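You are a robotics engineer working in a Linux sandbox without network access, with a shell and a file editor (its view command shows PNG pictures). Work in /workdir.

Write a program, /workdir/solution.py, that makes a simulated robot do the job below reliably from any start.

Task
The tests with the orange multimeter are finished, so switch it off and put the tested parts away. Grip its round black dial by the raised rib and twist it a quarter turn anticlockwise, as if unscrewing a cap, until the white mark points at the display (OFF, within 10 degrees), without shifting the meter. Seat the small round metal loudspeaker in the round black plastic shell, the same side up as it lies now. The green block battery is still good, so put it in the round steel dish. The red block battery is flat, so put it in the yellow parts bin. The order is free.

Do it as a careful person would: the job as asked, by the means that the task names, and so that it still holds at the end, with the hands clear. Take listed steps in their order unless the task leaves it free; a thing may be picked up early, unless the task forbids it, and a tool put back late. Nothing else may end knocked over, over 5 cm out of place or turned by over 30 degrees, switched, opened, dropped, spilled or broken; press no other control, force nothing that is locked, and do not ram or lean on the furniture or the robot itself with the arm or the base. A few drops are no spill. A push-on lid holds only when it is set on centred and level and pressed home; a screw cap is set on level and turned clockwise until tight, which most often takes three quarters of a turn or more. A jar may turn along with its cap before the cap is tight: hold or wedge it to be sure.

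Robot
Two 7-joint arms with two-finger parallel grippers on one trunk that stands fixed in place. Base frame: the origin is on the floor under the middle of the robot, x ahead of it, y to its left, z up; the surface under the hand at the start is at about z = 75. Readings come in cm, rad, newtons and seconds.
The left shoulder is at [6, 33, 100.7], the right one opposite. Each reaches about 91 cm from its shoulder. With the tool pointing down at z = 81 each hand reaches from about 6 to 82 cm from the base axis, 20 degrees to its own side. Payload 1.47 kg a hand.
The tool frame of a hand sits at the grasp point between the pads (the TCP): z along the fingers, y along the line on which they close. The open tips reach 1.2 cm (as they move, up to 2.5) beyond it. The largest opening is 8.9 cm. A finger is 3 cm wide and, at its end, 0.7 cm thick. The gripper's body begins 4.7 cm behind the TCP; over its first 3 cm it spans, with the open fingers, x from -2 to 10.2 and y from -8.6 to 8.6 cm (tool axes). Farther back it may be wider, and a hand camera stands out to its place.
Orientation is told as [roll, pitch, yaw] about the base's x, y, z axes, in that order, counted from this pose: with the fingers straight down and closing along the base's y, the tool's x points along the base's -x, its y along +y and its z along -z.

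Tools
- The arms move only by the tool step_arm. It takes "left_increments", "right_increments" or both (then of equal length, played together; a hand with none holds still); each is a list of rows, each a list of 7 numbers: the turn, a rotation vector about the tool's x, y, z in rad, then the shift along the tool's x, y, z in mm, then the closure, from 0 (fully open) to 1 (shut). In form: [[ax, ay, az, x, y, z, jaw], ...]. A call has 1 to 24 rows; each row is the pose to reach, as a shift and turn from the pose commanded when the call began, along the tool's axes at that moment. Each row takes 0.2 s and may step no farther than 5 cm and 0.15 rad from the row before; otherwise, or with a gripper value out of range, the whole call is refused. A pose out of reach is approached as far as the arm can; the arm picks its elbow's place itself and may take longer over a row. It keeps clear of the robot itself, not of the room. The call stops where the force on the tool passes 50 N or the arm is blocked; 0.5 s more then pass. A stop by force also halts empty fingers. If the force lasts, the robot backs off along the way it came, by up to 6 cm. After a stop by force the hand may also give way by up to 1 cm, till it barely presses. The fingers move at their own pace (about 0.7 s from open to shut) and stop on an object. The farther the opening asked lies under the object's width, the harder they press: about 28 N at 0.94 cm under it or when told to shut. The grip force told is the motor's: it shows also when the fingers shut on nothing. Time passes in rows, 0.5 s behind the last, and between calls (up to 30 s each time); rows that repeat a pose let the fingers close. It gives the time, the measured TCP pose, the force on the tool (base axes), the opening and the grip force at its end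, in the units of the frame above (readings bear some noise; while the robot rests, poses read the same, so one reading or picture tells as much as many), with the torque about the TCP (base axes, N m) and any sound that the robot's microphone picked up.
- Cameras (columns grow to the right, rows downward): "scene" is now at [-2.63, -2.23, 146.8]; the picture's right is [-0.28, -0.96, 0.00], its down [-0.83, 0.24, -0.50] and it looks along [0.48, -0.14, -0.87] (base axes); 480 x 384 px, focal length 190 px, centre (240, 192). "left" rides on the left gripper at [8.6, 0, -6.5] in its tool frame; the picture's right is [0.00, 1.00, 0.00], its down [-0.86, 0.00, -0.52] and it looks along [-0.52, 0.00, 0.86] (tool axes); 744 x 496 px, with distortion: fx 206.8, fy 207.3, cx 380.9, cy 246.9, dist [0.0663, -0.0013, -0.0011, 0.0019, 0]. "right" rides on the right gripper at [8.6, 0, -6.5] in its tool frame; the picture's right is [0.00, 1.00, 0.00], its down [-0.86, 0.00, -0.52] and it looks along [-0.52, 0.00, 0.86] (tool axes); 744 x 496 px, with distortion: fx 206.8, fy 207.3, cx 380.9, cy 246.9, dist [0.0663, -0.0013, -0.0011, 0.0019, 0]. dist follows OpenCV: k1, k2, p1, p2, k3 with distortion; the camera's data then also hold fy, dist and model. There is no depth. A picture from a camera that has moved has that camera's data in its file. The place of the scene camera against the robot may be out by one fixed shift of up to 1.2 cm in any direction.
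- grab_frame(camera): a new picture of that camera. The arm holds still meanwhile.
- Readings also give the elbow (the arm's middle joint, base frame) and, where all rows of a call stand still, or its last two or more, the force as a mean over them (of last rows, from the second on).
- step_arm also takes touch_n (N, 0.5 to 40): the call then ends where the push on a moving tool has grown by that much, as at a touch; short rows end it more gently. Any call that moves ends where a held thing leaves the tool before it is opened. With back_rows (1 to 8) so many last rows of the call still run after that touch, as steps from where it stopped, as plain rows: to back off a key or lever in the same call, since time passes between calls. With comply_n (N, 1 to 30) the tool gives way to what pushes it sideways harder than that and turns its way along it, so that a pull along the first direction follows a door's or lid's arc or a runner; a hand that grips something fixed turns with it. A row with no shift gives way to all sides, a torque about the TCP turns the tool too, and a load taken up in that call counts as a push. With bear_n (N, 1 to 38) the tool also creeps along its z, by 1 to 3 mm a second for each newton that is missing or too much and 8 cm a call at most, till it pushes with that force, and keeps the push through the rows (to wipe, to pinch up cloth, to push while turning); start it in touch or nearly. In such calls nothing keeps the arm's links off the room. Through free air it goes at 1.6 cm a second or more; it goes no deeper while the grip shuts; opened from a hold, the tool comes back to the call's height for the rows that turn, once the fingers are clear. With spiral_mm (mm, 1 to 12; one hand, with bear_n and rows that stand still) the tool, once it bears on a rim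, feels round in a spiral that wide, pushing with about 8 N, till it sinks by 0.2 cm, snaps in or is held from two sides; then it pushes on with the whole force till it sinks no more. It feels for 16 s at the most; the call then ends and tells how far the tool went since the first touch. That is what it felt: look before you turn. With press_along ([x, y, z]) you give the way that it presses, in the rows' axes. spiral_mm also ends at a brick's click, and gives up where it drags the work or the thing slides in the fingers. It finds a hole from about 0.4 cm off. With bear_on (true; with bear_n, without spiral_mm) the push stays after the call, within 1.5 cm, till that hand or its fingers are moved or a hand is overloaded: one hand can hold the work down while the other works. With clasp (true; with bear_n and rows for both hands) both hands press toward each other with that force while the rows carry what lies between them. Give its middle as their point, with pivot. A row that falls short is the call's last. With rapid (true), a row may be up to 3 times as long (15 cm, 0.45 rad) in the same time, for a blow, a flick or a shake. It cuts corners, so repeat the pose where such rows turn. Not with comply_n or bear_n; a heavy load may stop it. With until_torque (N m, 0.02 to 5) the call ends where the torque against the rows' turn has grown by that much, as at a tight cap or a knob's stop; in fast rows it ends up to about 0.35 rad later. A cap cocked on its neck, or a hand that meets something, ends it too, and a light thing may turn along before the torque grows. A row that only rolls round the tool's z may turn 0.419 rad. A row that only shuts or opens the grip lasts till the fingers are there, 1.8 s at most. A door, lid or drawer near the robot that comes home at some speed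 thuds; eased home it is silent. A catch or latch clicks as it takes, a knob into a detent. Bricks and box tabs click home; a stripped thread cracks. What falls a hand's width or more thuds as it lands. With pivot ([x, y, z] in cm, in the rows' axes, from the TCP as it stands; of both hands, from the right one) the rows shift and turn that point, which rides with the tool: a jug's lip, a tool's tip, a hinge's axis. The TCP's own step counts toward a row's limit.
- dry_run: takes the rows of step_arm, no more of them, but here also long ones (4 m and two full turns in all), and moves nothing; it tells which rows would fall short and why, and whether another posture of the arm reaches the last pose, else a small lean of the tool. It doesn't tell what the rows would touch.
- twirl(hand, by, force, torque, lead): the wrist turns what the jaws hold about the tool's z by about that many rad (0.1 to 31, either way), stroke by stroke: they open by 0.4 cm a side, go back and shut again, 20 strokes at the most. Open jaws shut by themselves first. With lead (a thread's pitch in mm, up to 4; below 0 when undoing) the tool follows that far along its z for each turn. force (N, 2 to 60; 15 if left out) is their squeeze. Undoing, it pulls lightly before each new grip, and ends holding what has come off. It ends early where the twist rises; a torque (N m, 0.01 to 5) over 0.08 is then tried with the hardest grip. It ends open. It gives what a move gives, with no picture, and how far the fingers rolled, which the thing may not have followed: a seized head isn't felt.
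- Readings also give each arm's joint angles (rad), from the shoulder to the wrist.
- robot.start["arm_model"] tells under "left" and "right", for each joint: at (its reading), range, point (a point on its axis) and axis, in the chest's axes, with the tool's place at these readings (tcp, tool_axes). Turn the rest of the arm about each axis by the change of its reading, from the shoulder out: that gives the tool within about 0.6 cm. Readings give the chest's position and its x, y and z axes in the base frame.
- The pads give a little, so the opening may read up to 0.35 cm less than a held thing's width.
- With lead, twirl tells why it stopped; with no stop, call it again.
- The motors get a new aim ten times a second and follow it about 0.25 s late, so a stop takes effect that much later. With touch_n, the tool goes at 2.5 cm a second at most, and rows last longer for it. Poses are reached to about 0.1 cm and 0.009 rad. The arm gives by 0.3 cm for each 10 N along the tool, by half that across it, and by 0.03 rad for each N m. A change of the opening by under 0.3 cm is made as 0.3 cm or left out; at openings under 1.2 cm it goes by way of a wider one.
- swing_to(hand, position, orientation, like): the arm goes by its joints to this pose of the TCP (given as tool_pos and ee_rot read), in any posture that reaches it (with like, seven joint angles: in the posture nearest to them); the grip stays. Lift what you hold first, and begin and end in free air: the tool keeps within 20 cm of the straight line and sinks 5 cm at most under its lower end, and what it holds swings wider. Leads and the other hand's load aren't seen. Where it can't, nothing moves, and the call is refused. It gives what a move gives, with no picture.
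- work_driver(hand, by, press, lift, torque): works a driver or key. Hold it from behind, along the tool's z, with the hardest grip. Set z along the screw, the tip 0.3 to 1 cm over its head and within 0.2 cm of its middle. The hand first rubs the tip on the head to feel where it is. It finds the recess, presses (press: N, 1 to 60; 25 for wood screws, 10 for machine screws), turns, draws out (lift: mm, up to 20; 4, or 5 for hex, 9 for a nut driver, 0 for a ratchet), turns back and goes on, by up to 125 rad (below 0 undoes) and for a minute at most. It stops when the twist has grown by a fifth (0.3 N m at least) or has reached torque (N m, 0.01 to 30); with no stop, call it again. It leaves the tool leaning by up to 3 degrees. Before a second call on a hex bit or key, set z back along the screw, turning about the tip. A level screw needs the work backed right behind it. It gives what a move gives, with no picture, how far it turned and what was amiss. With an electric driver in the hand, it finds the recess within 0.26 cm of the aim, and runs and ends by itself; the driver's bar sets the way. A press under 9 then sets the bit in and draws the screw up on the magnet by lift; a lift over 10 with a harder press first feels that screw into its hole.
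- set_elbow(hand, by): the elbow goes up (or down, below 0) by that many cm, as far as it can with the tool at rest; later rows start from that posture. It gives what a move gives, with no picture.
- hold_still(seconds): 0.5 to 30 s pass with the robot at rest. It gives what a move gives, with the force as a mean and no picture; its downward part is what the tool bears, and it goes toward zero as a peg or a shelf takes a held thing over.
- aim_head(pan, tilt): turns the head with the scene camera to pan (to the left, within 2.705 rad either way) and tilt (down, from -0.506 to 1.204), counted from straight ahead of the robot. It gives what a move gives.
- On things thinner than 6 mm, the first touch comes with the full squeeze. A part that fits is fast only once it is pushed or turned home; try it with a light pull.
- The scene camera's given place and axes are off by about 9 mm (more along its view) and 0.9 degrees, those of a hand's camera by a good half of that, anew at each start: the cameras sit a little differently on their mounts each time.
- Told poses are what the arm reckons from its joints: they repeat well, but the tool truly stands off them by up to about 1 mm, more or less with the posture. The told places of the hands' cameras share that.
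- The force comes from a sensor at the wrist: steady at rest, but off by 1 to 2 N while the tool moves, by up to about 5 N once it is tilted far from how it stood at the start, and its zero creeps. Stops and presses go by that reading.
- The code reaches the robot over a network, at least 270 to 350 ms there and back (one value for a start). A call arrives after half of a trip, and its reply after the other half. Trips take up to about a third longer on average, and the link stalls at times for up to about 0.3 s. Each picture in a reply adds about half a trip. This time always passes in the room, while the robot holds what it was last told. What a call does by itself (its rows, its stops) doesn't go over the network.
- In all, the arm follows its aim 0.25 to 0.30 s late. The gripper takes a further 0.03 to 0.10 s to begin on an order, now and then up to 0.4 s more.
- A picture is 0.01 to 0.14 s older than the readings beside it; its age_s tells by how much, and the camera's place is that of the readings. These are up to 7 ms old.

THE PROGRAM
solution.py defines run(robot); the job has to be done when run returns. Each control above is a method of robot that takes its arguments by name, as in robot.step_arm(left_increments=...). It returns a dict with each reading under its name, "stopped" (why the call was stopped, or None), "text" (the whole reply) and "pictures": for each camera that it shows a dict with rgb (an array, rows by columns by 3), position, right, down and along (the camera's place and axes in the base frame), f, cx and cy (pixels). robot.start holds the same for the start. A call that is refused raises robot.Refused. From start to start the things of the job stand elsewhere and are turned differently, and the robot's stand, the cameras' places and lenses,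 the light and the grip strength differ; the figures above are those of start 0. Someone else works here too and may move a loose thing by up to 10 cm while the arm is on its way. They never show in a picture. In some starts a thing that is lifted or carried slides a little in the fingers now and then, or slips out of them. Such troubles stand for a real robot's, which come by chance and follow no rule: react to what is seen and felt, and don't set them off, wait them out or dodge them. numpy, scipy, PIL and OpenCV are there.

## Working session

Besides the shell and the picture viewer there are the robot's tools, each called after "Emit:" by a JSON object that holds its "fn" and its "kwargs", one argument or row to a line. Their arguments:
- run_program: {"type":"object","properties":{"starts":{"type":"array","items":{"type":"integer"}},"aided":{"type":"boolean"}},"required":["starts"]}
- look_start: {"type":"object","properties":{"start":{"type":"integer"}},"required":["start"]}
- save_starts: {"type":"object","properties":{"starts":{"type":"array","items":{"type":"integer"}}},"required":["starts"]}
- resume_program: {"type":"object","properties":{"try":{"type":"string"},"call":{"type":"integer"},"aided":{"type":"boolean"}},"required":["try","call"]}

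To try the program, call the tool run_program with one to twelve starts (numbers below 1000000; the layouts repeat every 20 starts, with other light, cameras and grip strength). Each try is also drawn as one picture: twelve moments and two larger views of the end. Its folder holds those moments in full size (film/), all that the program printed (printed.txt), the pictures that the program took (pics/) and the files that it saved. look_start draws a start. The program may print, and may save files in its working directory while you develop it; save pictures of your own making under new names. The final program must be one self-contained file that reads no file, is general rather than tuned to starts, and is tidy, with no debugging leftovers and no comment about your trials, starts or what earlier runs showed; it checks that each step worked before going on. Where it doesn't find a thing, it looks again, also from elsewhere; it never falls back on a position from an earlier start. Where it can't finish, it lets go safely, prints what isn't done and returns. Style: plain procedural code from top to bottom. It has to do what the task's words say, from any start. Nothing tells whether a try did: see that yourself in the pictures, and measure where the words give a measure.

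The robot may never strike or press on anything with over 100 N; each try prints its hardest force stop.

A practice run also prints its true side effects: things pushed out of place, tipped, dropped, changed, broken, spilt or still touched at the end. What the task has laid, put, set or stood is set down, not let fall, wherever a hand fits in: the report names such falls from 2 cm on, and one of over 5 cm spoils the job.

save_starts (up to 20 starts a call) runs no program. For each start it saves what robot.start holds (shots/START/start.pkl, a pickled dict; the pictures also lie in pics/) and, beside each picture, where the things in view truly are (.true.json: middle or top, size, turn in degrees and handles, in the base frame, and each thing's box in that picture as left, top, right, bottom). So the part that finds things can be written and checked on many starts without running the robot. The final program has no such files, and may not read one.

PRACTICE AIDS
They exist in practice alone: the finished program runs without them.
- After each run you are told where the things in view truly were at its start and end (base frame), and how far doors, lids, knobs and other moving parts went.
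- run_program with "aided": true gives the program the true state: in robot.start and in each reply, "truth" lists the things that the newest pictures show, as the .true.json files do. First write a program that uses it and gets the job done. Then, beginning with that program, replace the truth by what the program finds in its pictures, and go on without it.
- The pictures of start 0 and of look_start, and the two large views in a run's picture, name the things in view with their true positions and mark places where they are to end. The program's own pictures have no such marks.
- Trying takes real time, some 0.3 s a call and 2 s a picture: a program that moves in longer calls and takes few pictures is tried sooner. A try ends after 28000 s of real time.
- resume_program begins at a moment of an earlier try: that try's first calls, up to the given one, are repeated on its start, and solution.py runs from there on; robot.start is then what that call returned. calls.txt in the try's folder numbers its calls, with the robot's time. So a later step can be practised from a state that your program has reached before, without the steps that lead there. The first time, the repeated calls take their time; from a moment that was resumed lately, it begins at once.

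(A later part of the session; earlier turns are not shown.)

View /workdir/dev/hands0.png

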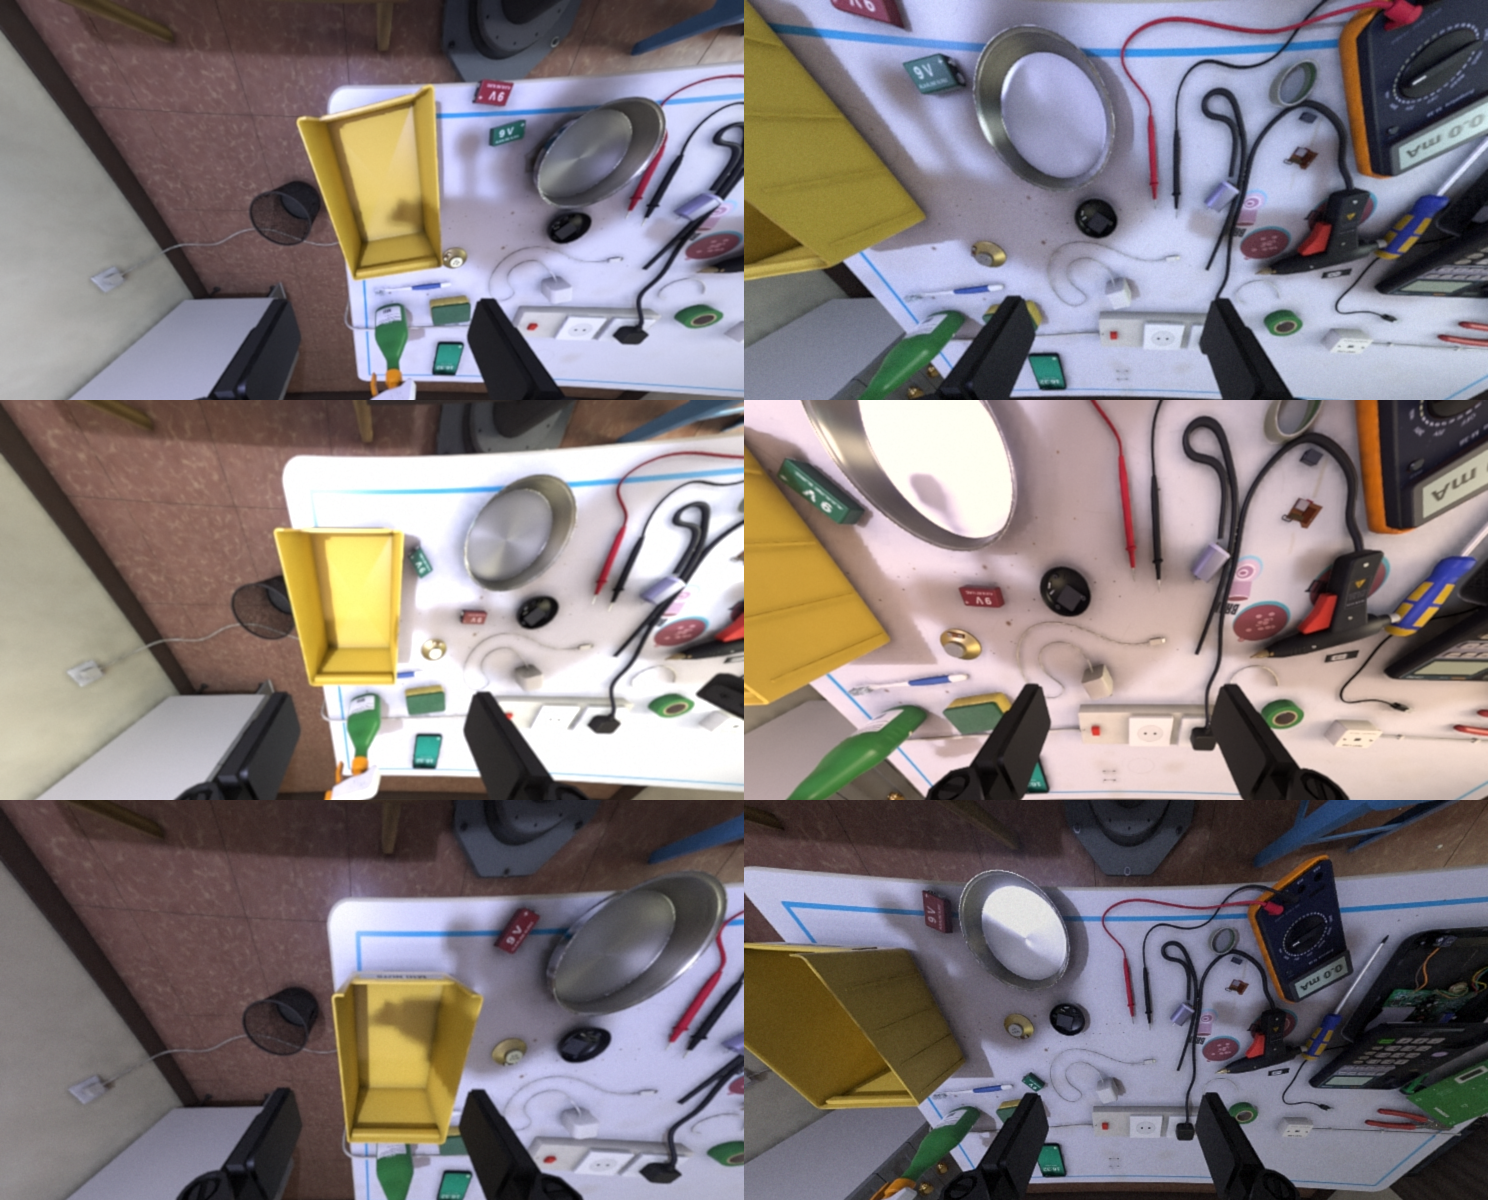

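```bash
cd /workdir; cat > dev/base.py <<'E'
import numpy as np, cv2, pickle, time
from scipy.spatial.transform import Rotation as Rot
R0=np.diag([-1.,1,-1])
S={}
def note(r):
    S['r']=r
    return r
def pose(h):
    r=S['r']
    return np.array(r[h+'_tool_pos'],float), Rot.from_euler('xyz',r[h+'_ee_rot']).as_matrix()@R0
def ori(yaw,pitch=0,roll=0):
    return Rot.from_euler('z',yaw).as_matrix()@R0@Rot.from_rotvec([roll,pitch,0]).as_matrix()
def move(robot,h,p,R,jaw=0,step=4.0,**kw):
    p0,Ra=pose(h)
    d=Ra.T@(np.array(p)-p0); w=Rot.from_matrix(Ra.T@R).as_rotvec()
    n=int(max(1,np.ceil(np.linalg.norm(d)/step),np.ceil(np.linalg.norm(w)/0.14)))
    if n>24:
        move(robot,h,p0+Ra@d/2,Ra@Rot.from_rotvec(w/2).as_matrix(),jaw,step,**kw)
        return move(robot,h,p,R,jaw,step,**kw)
    rows=[[*map(float,w*k/n),*map(float,d*10*k/n),jaw] for k in range(1,n+1)]
    r=note(robot.step_arm(**{h+'_increments':rows},**kw))
    p1,R1=pose(h)
    print('move',h,np.round(p,2),'err',np.round(p1-p,2),np.round(Rot.from_matrix(R1@R.T).as_rotvec(),3),r['stopped'],list(r.get('pictures',{})),'t',r['t'],r[h+'_joint angles'])
    return r
LOG=[]
def snap(robot,cam,tag=''):
    r=robot.grab_frame(camera=cam)
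    d=dict(S['r']); d.update(r); d['tag']=tag; d['cam']=cam
    LOG.append(d)
    return r
E
cat dev/base.py > solution.py; cat >> solution.py <<'E'
def run(robot):
    note(robot.start)
    T={t['name']:t for t in robot.start['truth']} if isinstance(robot.start['truth'],list) else robot.start['truth']
    print(list(T))
    dial=np.array([34.5,30,78.4]); spk=np.array([59.4,-18.2,75.9]); sh=np.array([51,-4,75.8])
    r=move(robot,'left',dial+[7,0,12],ori(0)); print(r['text'])
    r=snap(robot,'left','dial'); print(r['text'], list(r))
    move(robot,'left',dial+[7,0,4],ori(0)); snap(robot,'left','dial')
    move(robot,'left',dial+[0,0,4],ori(0)); snap(robot,'left','dial')
    move(robot,'left',dial+[0,0,20],ori(0))
    move(robot,'right',[50,-18,100],ori(0))
    move(robot,'right',spk+[5,0,10],ori(0)); snap(robot,'right','spk')
    move(robot,'right',spk+[0,0,4],ori(0)); snap(robot,'right','spk')
    move(robot,'right',sh+[6,0,5],ori(0)); snap(robot,'right','shell')
    move(robot,'right',sh+[0,0,4],ori(0)); snap(robot,'right','shell')
    move(robot,'right',[50,-10,100],ori(0))
    move(robot,'left',[50,20,100],ori(1.57,pitch=0)); 
    print(robot.dry_run(right_increments=[[0,0,1.5,0,0,0,0]]))
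    print(robot.dry_run(right_increments=[[0,0,-1.5,0,0,0,0],[0,0,-3,0,0,0,0],[0,0,-4.5,0,0,0,0],[0,0,-6,0,0,0,0]])['text'])
    pickle.dump(LOG,open('log.pkl','wb'))
E
```

```text
(no output)
```

Emit:
{"fn": "run_program", "kwargs": {
  "starts": [0],
  "aided": true
}}

```text
start 0: the program ran to its end; ended at 26 s after 20 calls; force stops 0; side effects: none; picture: runs/002_start0/film.png
truly, at the start (base frame, cm): multimeter dial middle [34.5, 30.0, 78.4], turned to 90.0 degrees (shut 0.0, open 90.0); spare loudspeaker middle [59.4, -18.2, 75.9], turned -13.0 degrees; round speaker shell middle [51.0, -4.0, 75.8], turned -90.0 degrees; green nine volt battery middle [31.7, -38.8, 75.8], turned 57.0 degrees; screw dish top [34.0, -12.7, 76.4], turned 10.0 degrees; red nine volt battery middle [42.6, -27.1, 75.8], turned 30.0 degrees; scrap box top [48.0, -39.0, 75.4], turned -90.0 degrees; parts bin middle [48.0, -39.0, 81.2], turned -90.0 degrees; red probe middle [43.5, 4.5, 75.7], turned 8.0 degrees; black probe middle [45.0, 8.0, 75.7], turned 8.0 degrees; small motor middle [47.7, 14.6, 76.0], turned -122.0 degrees; cut mains lead middle [45.0, 15.2, 75.4]; charging plug middle [59.2, 9.0, 75.3], turned 10.0 degrees; red test lead middle [31.2, 9.4, 75.7]; black test lead middle [32.3, 14.3, 75.9]; glue gun cord middle [51.8, 21.2, 75.7]
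truly, at the end (base frame, cm): multimeter dial middle [34.5, 30.0, 78.4], turned to 90.0 degrees (shut 0.0, open 90.0); spare loudspeaker middle [59.4, -18.2, 75.9], turned -13.0 degrees; round speaker shell middle [51.0, -4.0, 75.8], turned -90.0 degrees; green nine volt battery middle [31.7, -38.8, 75.8], turned 57.0 degrees; screw dish top [34.0, -12.7, 76.4], turned 10.0 degrees; red nine volt battery middle [42.6, -27.1, 75.8], turned 30.0 degrees; scrap box top [48.0, -39.0, 75.4], turned -90.0 degrees; glue gun cord middle [51.8, 21.2, 75.7]; small motor middle [47.7, 14.6, 76.0], turned -122.0 degrees; cut mains lead middle [45.0, 15.2, 75.4]; meter hold button middle [39.6, 30.0, 78.3], slid to -0.0 (shut 0.0, open 0.2); glue gun trigger middle [54.5, 30.9, 76.5], slid to -0.0 (shut 0.0, open 1.1); charging port board middle [42.7, 24.5, 75.2], turned -108.0 degrees; glue gun middle [54.2, 30.0, 76.5], turned -68.0 degrees; power jack middle [38.1, 22.7, 75.4], turned -110.0 degrees; charging cable middle [62.4, -7.0, 75.2]
truly, parts that move: multimeter dial turns from 0 (shut) to 90 (open) degrees: 90 at the start, 90 to 90 on the way, 90 at the end; meter hold button slides from 0 (shut) to 2 (open) mm: -0 at the start, -0 to -0 on the way, -0 at the end; glue gun trigger slides from 0 (shut) to 11 (open) mm: -0 at the start, -0 to -0 on the way, -0 at the end; socket board switch turns from -12 (shut) to 12 (open) degrees: -12 at the start, -12 to -12 on the way, -12 at the end
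 end (1 is at the shoulder); short by 0.2 cm and 1.204 rad; another posture of the arm reaches the last pose)', 'truth': [{'name': 'multimeter dial', 'centre': [34.5, 30.0, 78.4], 'handles': [[34.5, 30.0, 78.7]], 'moves': 'turns', 'axis': [0.0, 0.0, -1.0], 'pivot': [34.5, 30.0, 78.1], 'now': 90.0, 'shut_open': [0.0, 90.0]}, {'name': 'spare loudspeaker', 'centre': [59.4, -18.2, 75.9], 'size': [5.7, 5.7, 1.9], 'yaw': -13.0, 'tilt': 0, 'foot_top_z': [75.0, 76.9]}, {'name': 'round speaker shell', 'centre': [51.0, -4.0, 75.8], 'size': [6.9, 6.6, 1.6], 'yaw': -90.0, 'tilt': 0, 'foot_top_z': [75.0, 76.6]}, {'name': 'green nine volt battery', 'centre': [31.7, -38.8, 75.8], 'size': [4.8, 2.6, 1.7], 'yaw': 57.0, 'tilt': 0, 'foot_top_z': [75.0, 76.7]}, {'name': 'screw dish', 'top': [34.0, -12.7, 76.4], 'size': [9.4, 9.4], 'yaw': 10.0}, {'name': 'red nine volt battery', 'centre': [42.6, -27.1, 75.8], 'size': [4.8, 2.6, 1.7], 'yaw': 30.0, 'tilt': 0, 'foot_top_z': [75.0, 76.7]}, {'name': 'scrap box', 'top': [48.0, -39.0, 75.4], 'size': [13.6, 22.1], 'yaw': -90.0}, {'name': 'glue gun cord', 'centre': [51.8, 21.2, 75.7], 'corners': [[75.0, 19.0, 79.2], [75.0, 19.0, 79.2], [39.2, 26.9, 75.5], [38.0, 19.2, 75.4]], 'top_z': 79.2}, {'name': 'small motor', 'centre': [47.7, 14.6, 76.0], 'size': [2.9, 5.2, 2.1], 'yaw': -122.0, 'tilt': 0, 'foot_top_z': [75.0, 77.1]}, {'name': 'cut mains lead', 'centre': [45.0, 15.2, 75.4], 'corners': [[61.6, 16.0, 75.4], [61.6, 16.0, 75.4], [35.6, 12.9, 75.4], [35.8, 10.0, 75.4]], 'top_z': 75.4}, {'name': 'meter hold button', 'centre': [39.6, 30.0, 78.3], 'handles': [[39.6, 30.0, 78.5]], 'moves': 'slides', 'axis': [0.0, 0.0, -1.0], 'now': -0.0, 'shut_open': [0.0, 0.2]}, {'name': 'glue gun trigger', 'centre': [54.5, 30.9, 76.5], 'handles': [[53.9, 30.2, 76.5]],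 'moves': 'slides', 'axis': [-0.37, 0.93, 0.0], 'now': -0.0, 'shut_open': [0.0, 1.1]}, {'name': 'charging port board', 'centre': [42.7, 24.5, 75.2], 'size': [3.1, 2.2, 0.4], 'yaw': -108.0, 'tilt': 0, 'foot_top_z': [75.0, 75.4]}, {'name': 'glue gun', 'centre': [54.2, 30.0, 76.5], 'size': [16.6, 12.9, 3.0], 'yaw': -68.0, 'tilt': 0, 'foot_top_z': [75.0, 78.1]}, {'name': 'power jack', 'centre': [38.1, 22.7, 75.4], 'size': [1.5, 0.8, 0.9], 'yaw': -110.0, 'tilt': 0, 'foot_top_z': [75.0, 75.9]}, {'name': 'charging cable', 'centre': [62.4, -7.0, 75.2], 'corners': [[71.9, -10.9, 75.2], [59.4, 8.0, 75.3], [56.1, -5.7, 75.2], [63.1, -14.3, 75.2]], 'top_z': 77.1}], 'pictures': {}}
every row is in reach
```

```bash
cd /workdir; ls runs/002_start0 runs/002_start0/*/; cut -c1-400 runs/002_start0/printed.txt; cat runs/002_start0/calls.txt | cut -c1-200
```

```text
runs/002_start0:
calls.txt
film
film.png
log.pkl
pics
printed.txt
solution.py

runs/002_start0/film/:
00_0s.png
01_0s.png
02_6s.png
03_6s.png
04_13s.png
05_13s.png
06_20s.png
07_20s.png
08_25s.png
09_25s.png
10_26s.png
11_26s.png

runs/002_start0/pics/:
000_left.json
000_left.png
000_right.json
000_right.png
000_scene.json
000_scene.png
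002_left.json
002_left.png
004_left.json
004_left.png
007_left.json
007_left.png
012_right.json
012_right.png
014_right.json
014_right.png
016_right.json
016_right.png
019_right.json
019_right.png
['multimeter dial', 'spare loudspeaker', 'round speaker shell', 'green nine volt battery', 'screw dish', 'red nine volt battery', 'scrap box', 'parts bin', 'red probe', 'black probe', 'small motor', 'cut mains lead', 'charging plug', 'red test lead', 'black test lead', 'glue gun cord']
move left [41.5 30.  90.4] err [-0.06 -0.01  0.  ] [-0.002  0.     0.   ] None [] t 2.3 [0.201, -0.305, -0.113, 2.543, -0.04, 0.902, -3.026]
t: 2.3
left_tool_pos: [41.44, 29.99, 90.4]
left_ee_rot: [-0.002, 0.0, 0.0]
left_force: [0.2, 0.0, 0.1]
left_torque: [0.01, 0.03, 0.0]
left_opening: 8.89
left_grasp_force: 0.1
left_joint angles: [0.201, -0.305, -0.113, 2.543, -0.04, 0.902, -3.026]
left_elbow: [2.38, 34.29, 130.21]
right_tool_pos: [43.7, -46.87, 98.91]
right_ee_rot: [0.0, 0.0, 0.0]
right_force: [0.0, 0.1, -0.2]
right_torque: [-0.01, 0.01, 0.0]
right_opening: 8.89
right_grasp_force: 0.0
right_joint angles: [-1.269, -0.367, 0.817, 2.22, 0.284, 1.192, 2.546]
right_elbow: [7.51, -25.08, 129.31]
left joints allow a turn about the tool's z of: [0.0, -6.283]
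chest position: [-0.0, 0.01, 100.7]
chest axes: [[1.0, 0.0, 0.0], [0.0, 1.0, 0.0], [0.0, 0.0, 1.0]]
head pan, tilt: [-0.286, 1.049]
taken ['stopped', 'text', 'taken', 'truth', 'pictures']
move left [41.5 30.  82.4] err [0.06 0.06 0.03] [0. 0. 0.] None [] t 4.2 [0.209, -0.117, -0.129, 2.634, -0.026, 0.625, -3.04]
move left [34.5 30.  82.4] err [-0.04  0.01 -0.06] [ 0.    -0.004  0.   ] None [] t 5.9 [0.202, -0.37, -0.11, 2.873, -0.068, 0.637, -2.988]
move left [34.5 30.  98.4] err [ 0.03 -0.08  0.01] [ 0.002  0.002 -0.   ] None [] t 8.2 [0.258, -0.663, -0.122, 2.564, -0.082, 1.241, -2.953]
move right [ 50 -18 100] err [-0.02  0.02 -0.1 ] [-0.004  0.002 -0.002] None [] t 10.6 [-1.363, -0.667, 1.367, 1.943, 0.66, 1.401, 2.964]
move right [ 64.4 -18.2  85.9] err [0.08 0.1  0.15] [0.005 0.    0.002] None [] t 12.6 [-2.075, -0.974, 1.932, 1.536, 0.937, 1.297, 2.875]
move right [ 59.4 -18.2  79.9] err [-0.03  0.06 -0.08] [-0.002 -0.     0.002] None [] t 14.4 [-1.915, -0.979, 1.943, 1.81, 1.023, 1.131, 2.796]
move right [57.  -4.  80.8] err [ 0.05 -0.16  0.07] [-0.002  0.002  0.002] None [] t 17.2 [-1.742, -1.084, 1.897, 1.644, 1.079, 1.25, 3.06]
move right [51.  -4.  79.8] err [-0.03  0.11 -0.01] [ 0.005 -0.002  0.   ] None [] t 19.7 [-1.529, -1.031, 1.854, 1.885, 1.11, 1.173, 3.04]
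move right [ 50 -10 100] err [-0.1   0.09  0.01] [-0.    -0.003 -0.007] None [] t 22.2 [-1.386, -0.798, 1.435, 1.812, 0.791, 1.496, 3.065]
move left [ 50  20 100] err [ 0.02 -0.02 -0.06] [-0.004  0.005  0.002] None [] t 25.4 [0.119, -0.052, 0.162, 2.005, 0.014, 1.192, -1.292]
{'stopped': None, 'text': 'right hand would fall short: row 1 (row 1: joint 7 at its end (1 is at the shoulder); short by 0.2 cm and 1.204 rad; another posture of the arm reaches the last pose)', 'right hand would fall short': 'row 1 (row 1: joint 7 at its end (1 is at the shoulder); short by 0.2 cm and 1.204 rad; another posture of the arm reaches the last pose)', 'truth': [{'name': 'multimeter d
every row is in reach
1 2.3 s step_arm
2 2.6 s grab_frame
3 4.2 s step_arm
4 4.5 s grab_frame
5 5.9 s step_arm
6 6.2 s grab_frame
7 8.2 s step_arm
8 10.6 s step_arm
9 12.6 s step_arm
10 12.9 s grab_frame
11 14.4 s step_arm
12 14.6 s grab_frame
13 17.2 s step_arm
14 17.5 s grab_frame
15 19.7 s step_arm
16 20.0 s grab_frame
17 22.2 s step_arm
18 25.4 s step_arm
19 25.7 s dry_run
20 26.0 s dry_run
```

View /workdir/runs/002_start0/film.png

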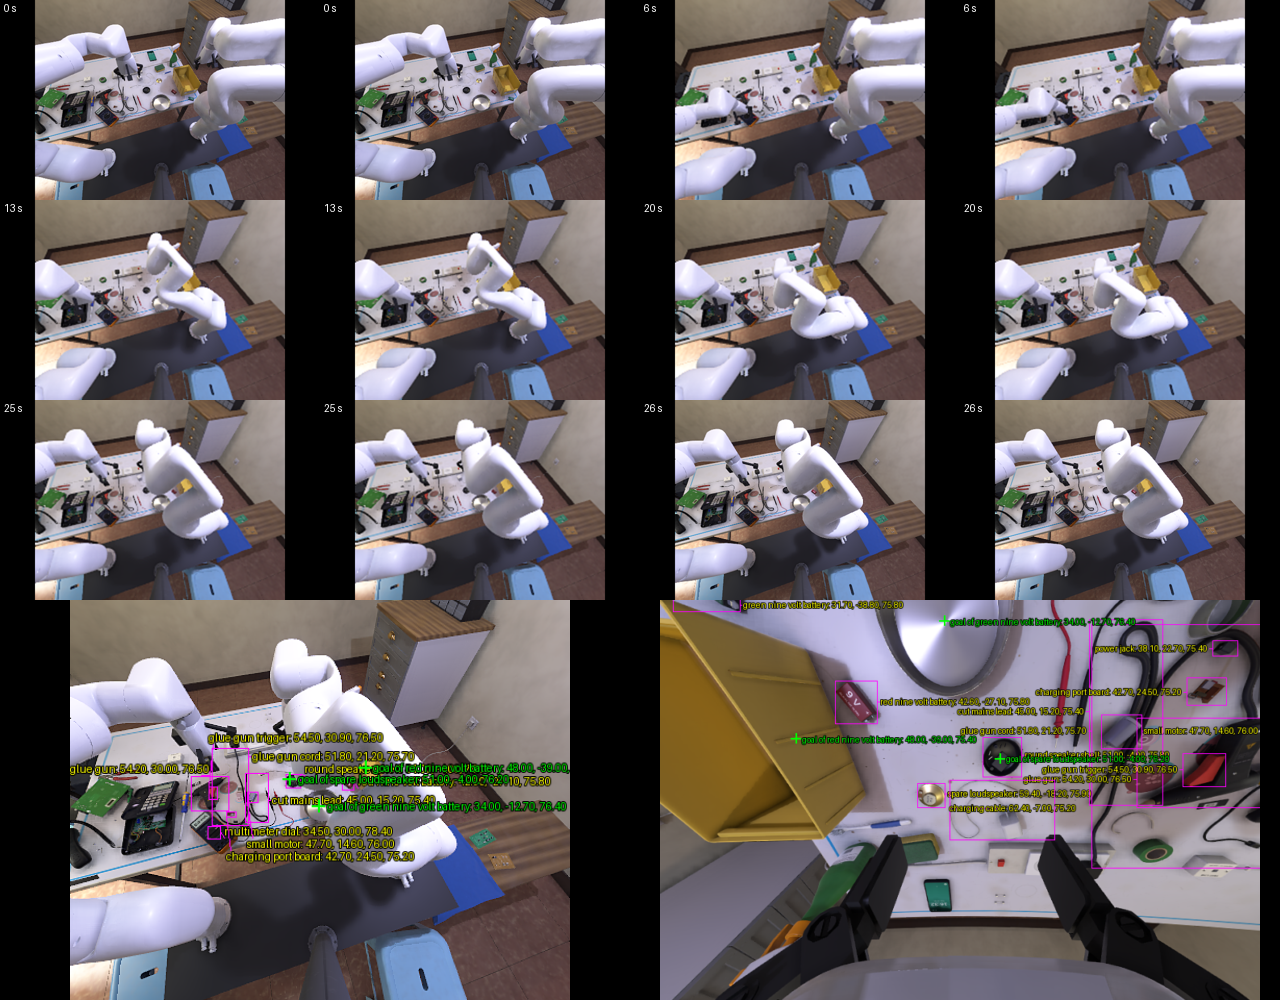

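```bash
cd /workdir; python3 - <<'E'
from PIL import Image
W=Image.new('RGB',(744*2,420*3))
for i,s in enumerate(['002_left','004_left','007_left','012_right','014_right','016_right']):
    W.paste(Image.open(f'/workdir/runs/002_start0/pics/{s}.png').crop((0,0,744,420)),((i%2)*744,(i//2)*420))
W.save(f'/workdir/dev/a.png')
E
```

```text
(no output)
```

View /workdir/dev/a.png

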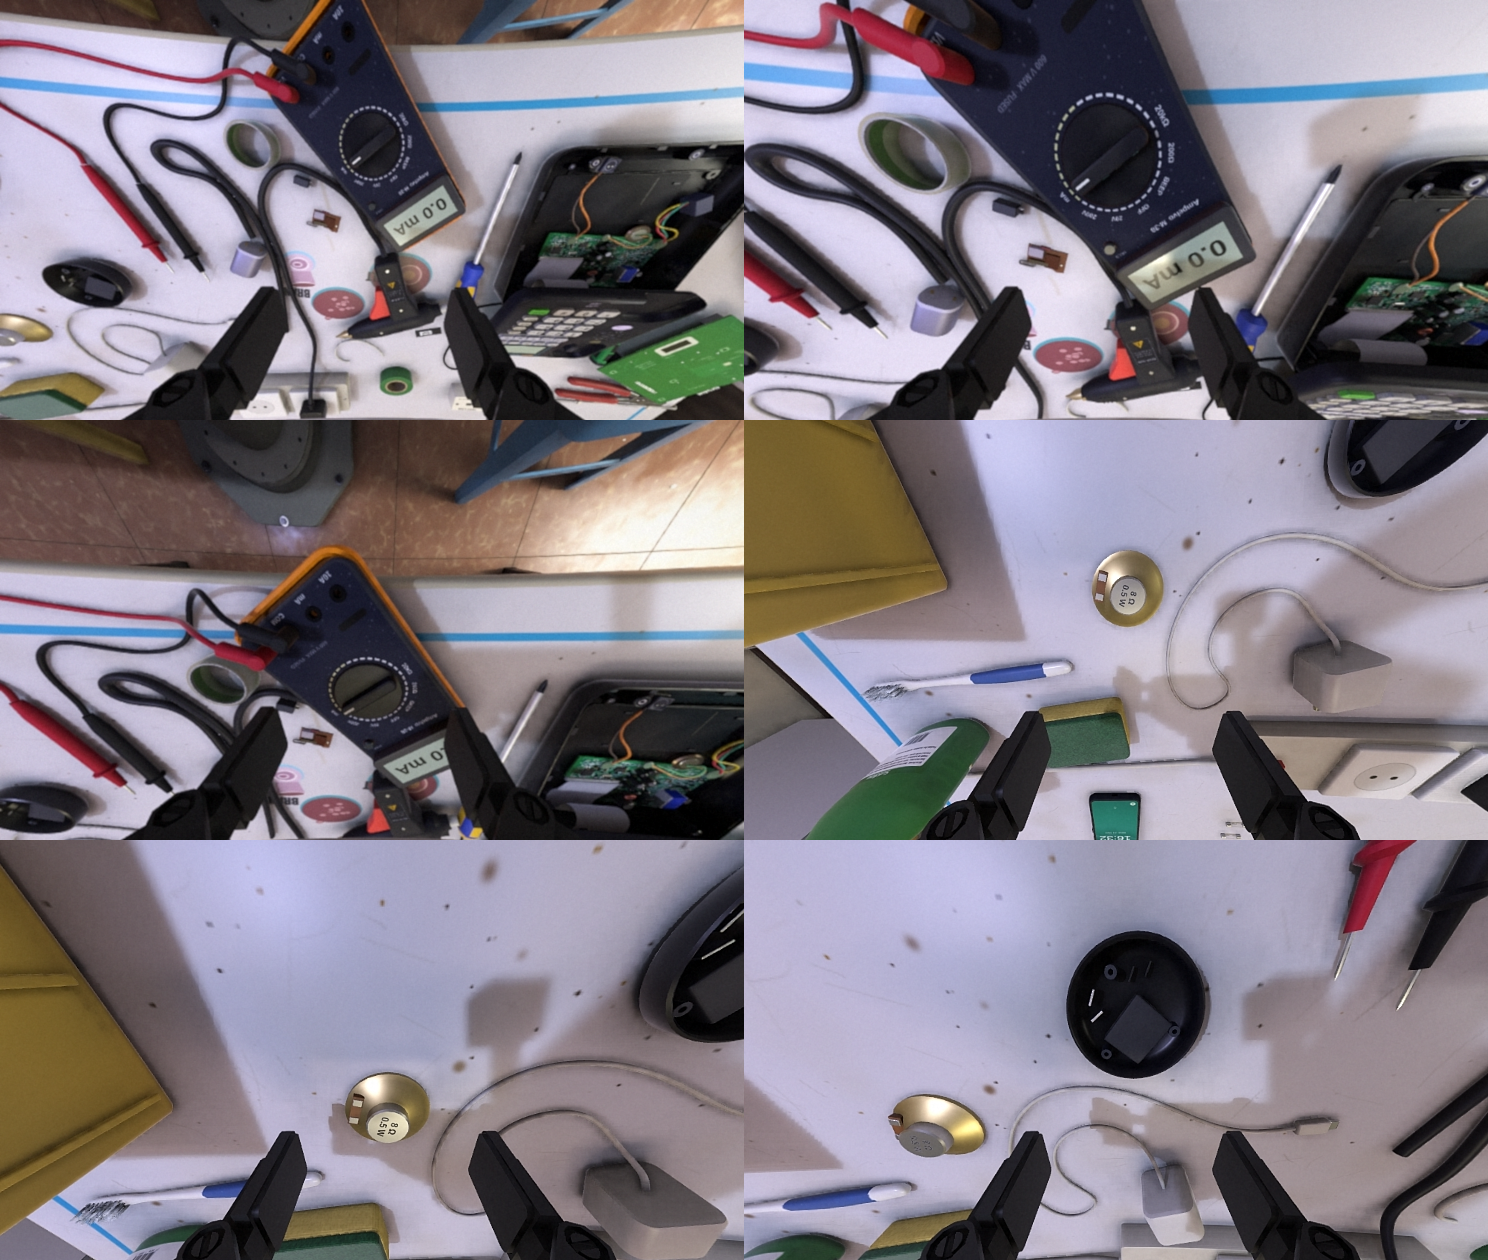

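```bash
cd /workdir; cat > dev/vis.py <<'E'
import numpy as np, cv2, pickle, json
def project(pic,P):
    P=np.asarray(P,float)-pic['position']
    x,y,z=P@pic['right'],P@pic['down'],P@pic['along']
    zz=np.maximum(z,1e-3); x=x/zz; y=y/zz
    if 'dist' in pic:
        k1,k2,p1,p2,k3=pic['dist']; r2=np.minimum(x*x+y*y,9)
        g=1+r2*(k1+r2*(k2+r2*k3))
        x,y=x*g+2*p1*x*y+p2*(r2+2*x*x), y*g+p1*(r2+2*y*y)+2*p2*x*y
    return np.stack([pic['cx']+pic['f']*x,pic['cy']+pic.get('fy',pic['f'])*y],-1)
def ortho(pic,c,z,half,res):
    n=int(round(half/res)); a=np.arange(-n,n+1)*res
    X,Y=np.meshgrid(c[0]-a,c[1]-a,indexing='ij')
    uv=project(pic,np.stack([X,Y,np.full_like(X,z)],-1)).astype(np.float32)
    return cv2.remap(pic['rgb'],uv[...,0],uv[...,1],cv2.INTER_CUBIC)
def grid(im,res,step=1.0):
    im=im.copy(); n=im.shape[0]//2; k=int(round(step/res))
    for i in range(n%k,im.shape[0],k):
        for j in range(n%k,im.shape[1],k): cv2.circle(im,(j,i),1,(0,255,0),-1)
    cv2.drawMarker(im,(n,n),(255,0,0),cv2.MARKER_CROSS,10,1)
    return im
def sheet(ims,cols,path):
    h=max(i.shape[0] for i in ims); w=max(i.shape[1] for i in ims)
    W=np.zeros((h*((len(ims)+cols-1)//cols),w*cols,3),np.uint8)
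    for k,i in enumerate(ims):
        if i.ndim==2: i=np.dstack([i]*3)
        W[k//cols*h:k//cols*h+i.shape[0],k%cols*w:k%cols*w+i.shape[1]]=i
    cv2.imwrite(path,W[...,::-1])
E
cd dev; python3 - <<'E'
from vis import *
L=pickle.load(open('../runs/002_start0/log.pkl','rb'))
P=[d['pictures'][d['cam']] for d in L]
g=lambda im:(255*(im/255.)**0.6).astype(np.uint8)
ims=[grid(g(ortho(P[1],[34.5,30],78.1,5,.02)),.02),grid(g(ortho(P[1],[34.5,30],79.1,5,.02)),.02),grid(ortho(P[0],[34.5,30],78.1,12.5,.05),.05),
grid(ortho(P[3],[59.4,-18.2],75.2,5,.02),.02),grid(ortho(P[4],[59.4,-18.2],76.9,5,.02),.02),grid(g(ortho(P[5],[51,-4],76.6,5,.02)),.02)]
sheet(ims,3,'a.png')
E
```

```text
(no output)
```

View /workdir/dev/a.png

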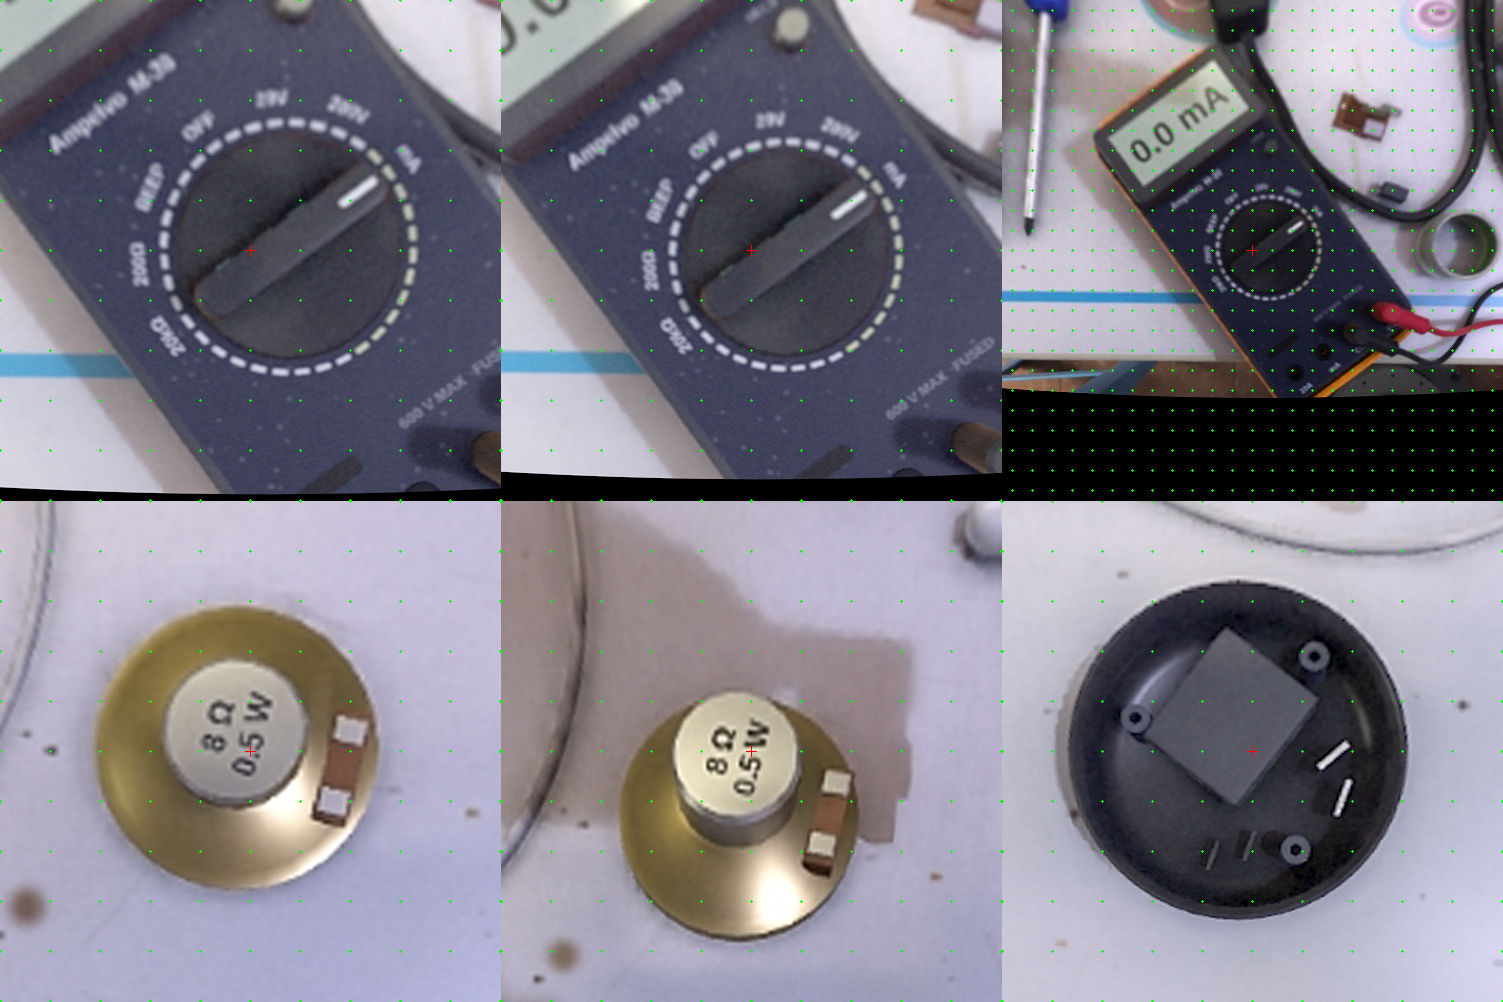

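```bash
cd /workdir; cat dev/base.py > solution.py; cat >> solution.py <<'E'
def run(robot):
    note(robot.start)
    move(robot,'left',[45,25,104],ori(0.3))
    move(robot,'right',[45,-10,100],ori(0.0))
    # left camera looks along -y
    Rl=ori(-np.pi/2+2*np.pi,pitch=-1.02)
    move(robot,'left',[45,25,104],ori(2.0)); move(robot,'left',[45,25,104],ori(4.0)); move(robot,'left',[45,22,104],ori(4.71))
    move(robot,'left',[45,22,102],Rl)
    snap(robot,'left','g0')
    move(robot,'right',[45,-10,100],ori(0.0),jaw=0.7); note(robot.hold_still(seconds=1)); snap(robot,'left','g1')
    move(robot,'right',[45,-10,100],ori(np.pi/2),jaw=0.7); snap(robot,'left','g2')
    move(robot,'right',[45,-10,100],ori(np.pi/2),jaw=0.5); note(robot.hold_still(seconds=1)); snap(robot,'left','g3')
    move(robot,'right',[45,-10,100],ori(np.pi/2),jaw=0.0); note(robot.hold_still(seconds=1)); snap(robot,'left','g4')
    move(robot,'right',[45,-10,100],ori(np.pi),jaw=0.0); snap(robot,'left','g5')
    move(robot,'left',[45,25,104],ori(4.71))
    for jaw in [0,0.2,0.4,0.5,0.6,0.7,0.8,0.9,1.0]:
        move(robot,'right',[49,-17,80],ori(np.pi/2),jaw=jaw); note(robot.hold_still(seconds=1))
        snap(robot,'right','jaw%.1f'%jaw)
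        r=move(robot,'right',[49,-17,75.5],ori(np.pi/2),jaw=jaw,step=0.2,touch_n=3)
        print('JAW',jaw,r['right_opening'],r['right_tool_pos'],r['right_force'],r['stopped'])
    move(robot,'right',[49,-17,90],ori(np.pi/2),jaw=0)
    pickle.dump(LOG,open('log.pkl','wb'))
E
```

```text
(no output)
```

Emit:
{"fn": "run_program", "kwargs": {
  "starts": [0]
}}

```text
start 0: the program ran to its end; ended at 110 s after 58 calls; force stops 0; side effects: none; picture: runs/003_start0/film.png
truly, at the start (base frame, cm): multimeter dial middle [34.5, 30.0, 78.4], turned to 90.0 degrees (shut 0.0, open 90.0); spare loudspeaker middle [59.4, -18.2, 75.9], turned -13.0 degrees; round speaker shell middle [51.0, -4.0, 75.8], turned -90.0 degrees; green nine volt battery middle [31.7, -38.8, 75.8], turned 57.0 degrees; screw dish top [34.0, -12.7, 76.4], turned 10.0 degrees; red nine volt battery middle [42.6, -27.1, 75.8], turned 30.0 degrees; scrap box top [48.0, -39.0, 75.4], turned -90.0 degrees; parts bin middle [48.0, -39.0, 81.2], turned -90.0 degrees; red probe middle [43.5, 4.5, 75.7], turned 8.0 degrees; black probe middle [45.0, 8.0, 75.7], turned 8.0 degrees; small motor middle [47.7, 14.6, 76.0], turned -122.0 degrees; cut mains lead middle [45.0, 15.2, 75.4]; charging plug middle [59.2, 9.0, 75.3], turned 10.0 degrees; red test lead middle [31.2, 9.4, 75.7]; black test lead middle [32.3, 14.3, 75.9]; glue gun cord middle [51.8, 21.2, 75.7]
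truly, at the end (base frame, cm): multimeter dial middle [34.5, 30.0, 78.4], turned to 90.0 degrees (shut 0.0, open 90.0); spare loudspeaker middle [59.4, -18.2, 75.9], turned -13.0 degrees; round speaker shell middle [51.0, -4.0, 75.8], turned -90.0 degrees; green nine volt battery middle [31.7, -38.8, 75.8], turned 57.0 degrees; screw dish top [34.0, -12.7, 76.4], turned 10.0 degrees; red nine volt battery middle [42.6, -27.1, 75.8], turned 30.0 degrees; scrap box top [48.0, -39.0, 75.4], turned -90.0 degrees; steel parts dish middle [34.0, -12.7, 77.1], turned 10.0 degrees; charging cable middle [62.4, -7.0, 75.2]; parts bin middle [48.0, -39.0, 81.2], turned -90.0 degrees; red probe middle [43.5, 4.5, 75.7], turned 8.0 degrees; phone charger middle [67.0, -0.4, 77.1], turned -70.0 degrees; toothbrush middle [67.5, -33.0, 75.8], turned -82.0 degrees; red lead plug middle [31.1, 23.5, 79.0], turned -53.0 degrees; black lead plug middle [30.0, 24.9, 79.0], turned -53.0 degrees; sponge middle [74.0, -23.0, 76.6]
truly, parts that move: multimeter dial turns from 0 (shut) to 90 (open) degrees: 90 at the start, 90 to 90 on the way, 90 at the end; meter hold button slides from 0 (shut) to 2 (open) mm: -0 at the start, -0 to -0 on the way, -0 at the end; glue gun trigger slides from 0 (shut) to 11 (open) mm: -0 at the start, -0 to -0 on the way, -0 at the end
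 the tool changed by as much as was asked; the commanded pose now lies on the row's line, as far along as the tool got [] t 86.2 [-1.689, -0.658, 2.03, 2.225, 0.871, 0.801, 1.314]
JAW 0.7 2.61 [49.01, -16.96, 77.47] [0.1, 0.3, 0.5] stopped in row 15 (right hand): the force on the tool changed by as much as was asked; the commanded pose now lies on the row's line, as far along as the tool got
move right [ 49 -17  80] err [-0.04 -0.06 -0.03] [-0.002 -0.007 -0.004] None [] t 87.7 [-1.618, -0.62, 1.941, 2.234, 0.813, 0.834, 1.358]
move right [ 49.  -17.   75.5] err [ 0.04 -0.02  1.98] [ 0.     0.002 -0.002] stopped in row 15 (right hand): the force on the tool changed by as much as was asked; the commanded pose now lies on the row's line, as far along as the tool got [] t 93.8 [-1.686, -0.667, 2.025, 2.222, 0.878, 0.808, 1.318]
JAW 0.8 1.79 [49.04, -17.02, 77.48] [-0.2, 0.2, 0.8] stopped in row 15 (right hand): the force on the tool changed by as much as was asked; the commanded pose now lies on the row's line, as far along as the tool got
move right [ 49 -17  80] err [ 0.    0.02 -0.03] [ 0.     0.002 -0.004] None [] t 95.3 [-1.623, -0.628, 1.941, 2.224, 0.817, 0.852, 1.354]
move right [ 49.  -17.   75.5] err [-0.02 -0.02  2.  ] [-0.002 -0.003  0.001] stopped in row 15 (right hand): the force on the tool changed by as much as was asked; the commanded pose now lies on the row's line, as far along as the tool got [] t 101.4 [-1.676, -0.672, 2.018, 2.227, 0.887, 0.806, 1.309]
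JAW 0.9 0.86 [48.98, -17.02, 77.5] [0.0, 0.0, 0.5] stopped in row 15 (right hand): the force on the tool changed by as much as was asked; the commanded pose now lies on the row's line, as far along as the tool got
move right [ 49 -17  80] err [-0.05  0.02  0.02] [ 0.    -0.003  0.001] None [] t 102.5 [-1.609, -0.632, 1.93, 2.229, 0.826, 0.848, 1.347]
move right [ 49.  -17.   75.5] err [ 0.07 -0.04  1.9 ] [-0.002 -0.003  0.   ] stopped in row 15 (right hand): the force on the tool changed by as much as was asked; the commanded pose now lies on the row's line, as far along as the tool got [] t 108.5 [-1.676, -0.679, 2.014, 2.224, 0.895, 0.81, 1.306]
JAW 1.0 0.0 [49.07, -17.04, 77.4] [0.1, 0.1, 0.3] stopped in row 15 (right hand): the force on the tool changed by as much as was asked; the commanded pose now lies on the row's line, as far along as the tool got
move right [ 49 -17  90] err [ 0.03 -0.02 -0.01] [0.007 0.004 0.001] None [] t 110.2 [-1.377, -0.536, 1.599, 2.154, 0.63, 1.068, 1.456]
```

```bash
cd /workdir; grep JAW runs/003_start0/printed.txt | cut -c1-70; head -14 runs/003_start0/printed.txt | cut -c1-200; cd dev; python3 - <<'E'
from vis import *
from scipy.spatial.transform import Rotation as Rot
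L=pickle.load(open('../runs/003_start0/log.pkl','rb'))
ims=[]
for d in L[:6]:
    pic=d['pictures'][d['cam']]; p=np.array(d['right_tool_pos'])
    res=0.06; a=np.arange(-250,251)*res
    Z,X=np.meshgrid(p[2]+12-a,p[0]+a,indexing='ij')
    uv=project(pic,np.stack([X,np.full_like(X,p[1]),Z],-1)).astype(np.float32)
    im=cv2.remap(pic['rgb'],uv[...,0],uv[...,1],cv2.INTER_CUBIC)
    for i in range(-14,15,2):
        for j in range(-2,27,2): cv2.circle(im,(int(250+i/res),int(250+(12-j)/res)),1+(i%10==0 and j%10==0)*2,(255,0,0),-1)
    ims.append(im)
sheet(ims,3,'a.png')
E
```

```text
JAW 0 8.89 [49.07, -16.96, 76.21] [-0.1, 0.0, 0.8] stopped in row 22 (
JAW 0.2 7.1 [49.03, -17.01, 76.82] [0.3, 0.2, 0.6] stopped in row 19 (
JAW 0.4 5.3 [49.04, -17.0, 77.23] [0.2, 0.2, 0.4] stopped in row 16 (r
JAW 0.5 4.41 [48.99, -16.98, 77.34] [0.4, 0.2, 0.1] stopped in row 15 
JAW 0.6 3.51 [48.98, -16.99, 77.45] [-0.2, 0.3, 0.6] stopped in row 15
JAW 0.7 2.61 [49.01, -16.96, 77.47] [0.1, 0.3, 0.5] stopped in row 15 
JAW 0.8 1.79 [49.04, -17.02, 77.48] [-0.2, 0.2, 0.8] stopped in row 15
JAW 0.9 0.86 [48.98, -17.02, 77.5] [0.0, 0.0, 0.5] stopped in row 15 (
JAW 1.0 0.0 [49.07, -17.04, 77.4] [0.1, 0.1, 0.3] stopped in row 15 (r
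move left [ 45  25 104] err [-0.03  0.02 -0.06] [-0.003 -0.001 -0.002] None [] t 1.9 [0.23, -0.276, -0.026, 2.119, -0.005, 1.299, -2.635]
move right [ 45 -10 100] err [-0.04  0.03 -0.06] [-0.003  0.    -0.002] None [] t 4.7 [-1.206, -0.923, 1.258, 1.96, 0.859, 1.569, 3.012]
move left [ 45  25 104] err [-0.01  0.01  0.01] [0.001 0.003 0.005] None [] t 8.1 [0.044, -0.274, 0.14, 2.11, 0.038, 1.306, -0.967]
move left [ 45  25 104] err [-0.02 -0.02  0.  ] [-0.004 -0.    -0.003] None [] t 11.9 [-0.185, -0.295, 0.337, 2.115, 0.105, 1.304, 0.967]
move left [ 45  22 104] err [ 0.09 -0.06 -0.08] [ 0.005 -0.     0.001] None [] t 14.0 [-0.251, -0.279, 0.466, 2.089, 0.124, 1.306, 1.735]
move left [ 45  22 102] err [-0.01  0.05  0.01] [-0.005 -0.003 -0.001] None [] t 16.4 [-0.255, -0.157, 0.016, 2.297, 0.991, 1.461, 0.965]
move right [ 45 -10 100] err [ 0.03 -0.02 -0.02] [0.    0.    0.001] None [] t 18.4 [-1.21, -0.918, 1.26, 1.96, 0.859, 1.566, 3.011]
move right [ 45 -10 100] err [0.01 0.09 0.01] [ 0.     0.    -0.002] None [] t 23.8 [-1.045, -0.564, 1.323, 1.997, 0.562, 1.339, 1.663]
move right [ 45 -10 100] err [-0.02  0.    0.01] [-0.    -0.002 -0.006] None [] t 25.3 [-1.042, -0.565, 1.318, 1.998, 0.562, 1.339, 1.663]
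move right [ 45 -10 100] err [-0.01  0.    0.02] [ 0.    -0.002  0.005] None [] t 29.1 [-1.042, -0.562, 1.318, 1.998, 0.56, 1.337, 1.656]
move right [ 45 -10 100] err [ 0.06 -0.1  -0.07] [0.002 0.002 0.   ] None [] t 34.6 [-0.768, -0.232, 1.204, 2.025, 0.232, 1.211, 0.344]
move left [ 45  25 104] err [0.11 0.08 0.01] [-0.002  0.003  0.002] None [] t 37.4 [-0.3, -0.3, 0.435, 2.107, 0.131, 1.314, 1.655]
move right [ 49 -17  80] err [ 0.   -0.03 -0.1 ] [-0.003  0.005 -0.003] None [] t 40.7 [-1.655, -0.59, 1.979, 2.225, 0.766, 0.826, 1.388]
move right [ 49.  -17.   75.5] err [0.07 0.04 0.71] [-0.002  0.    -0.002] stopped in row 22 (right hand): the force on the tool changed by as much as was asked; the commanded pose now lies on the row
```

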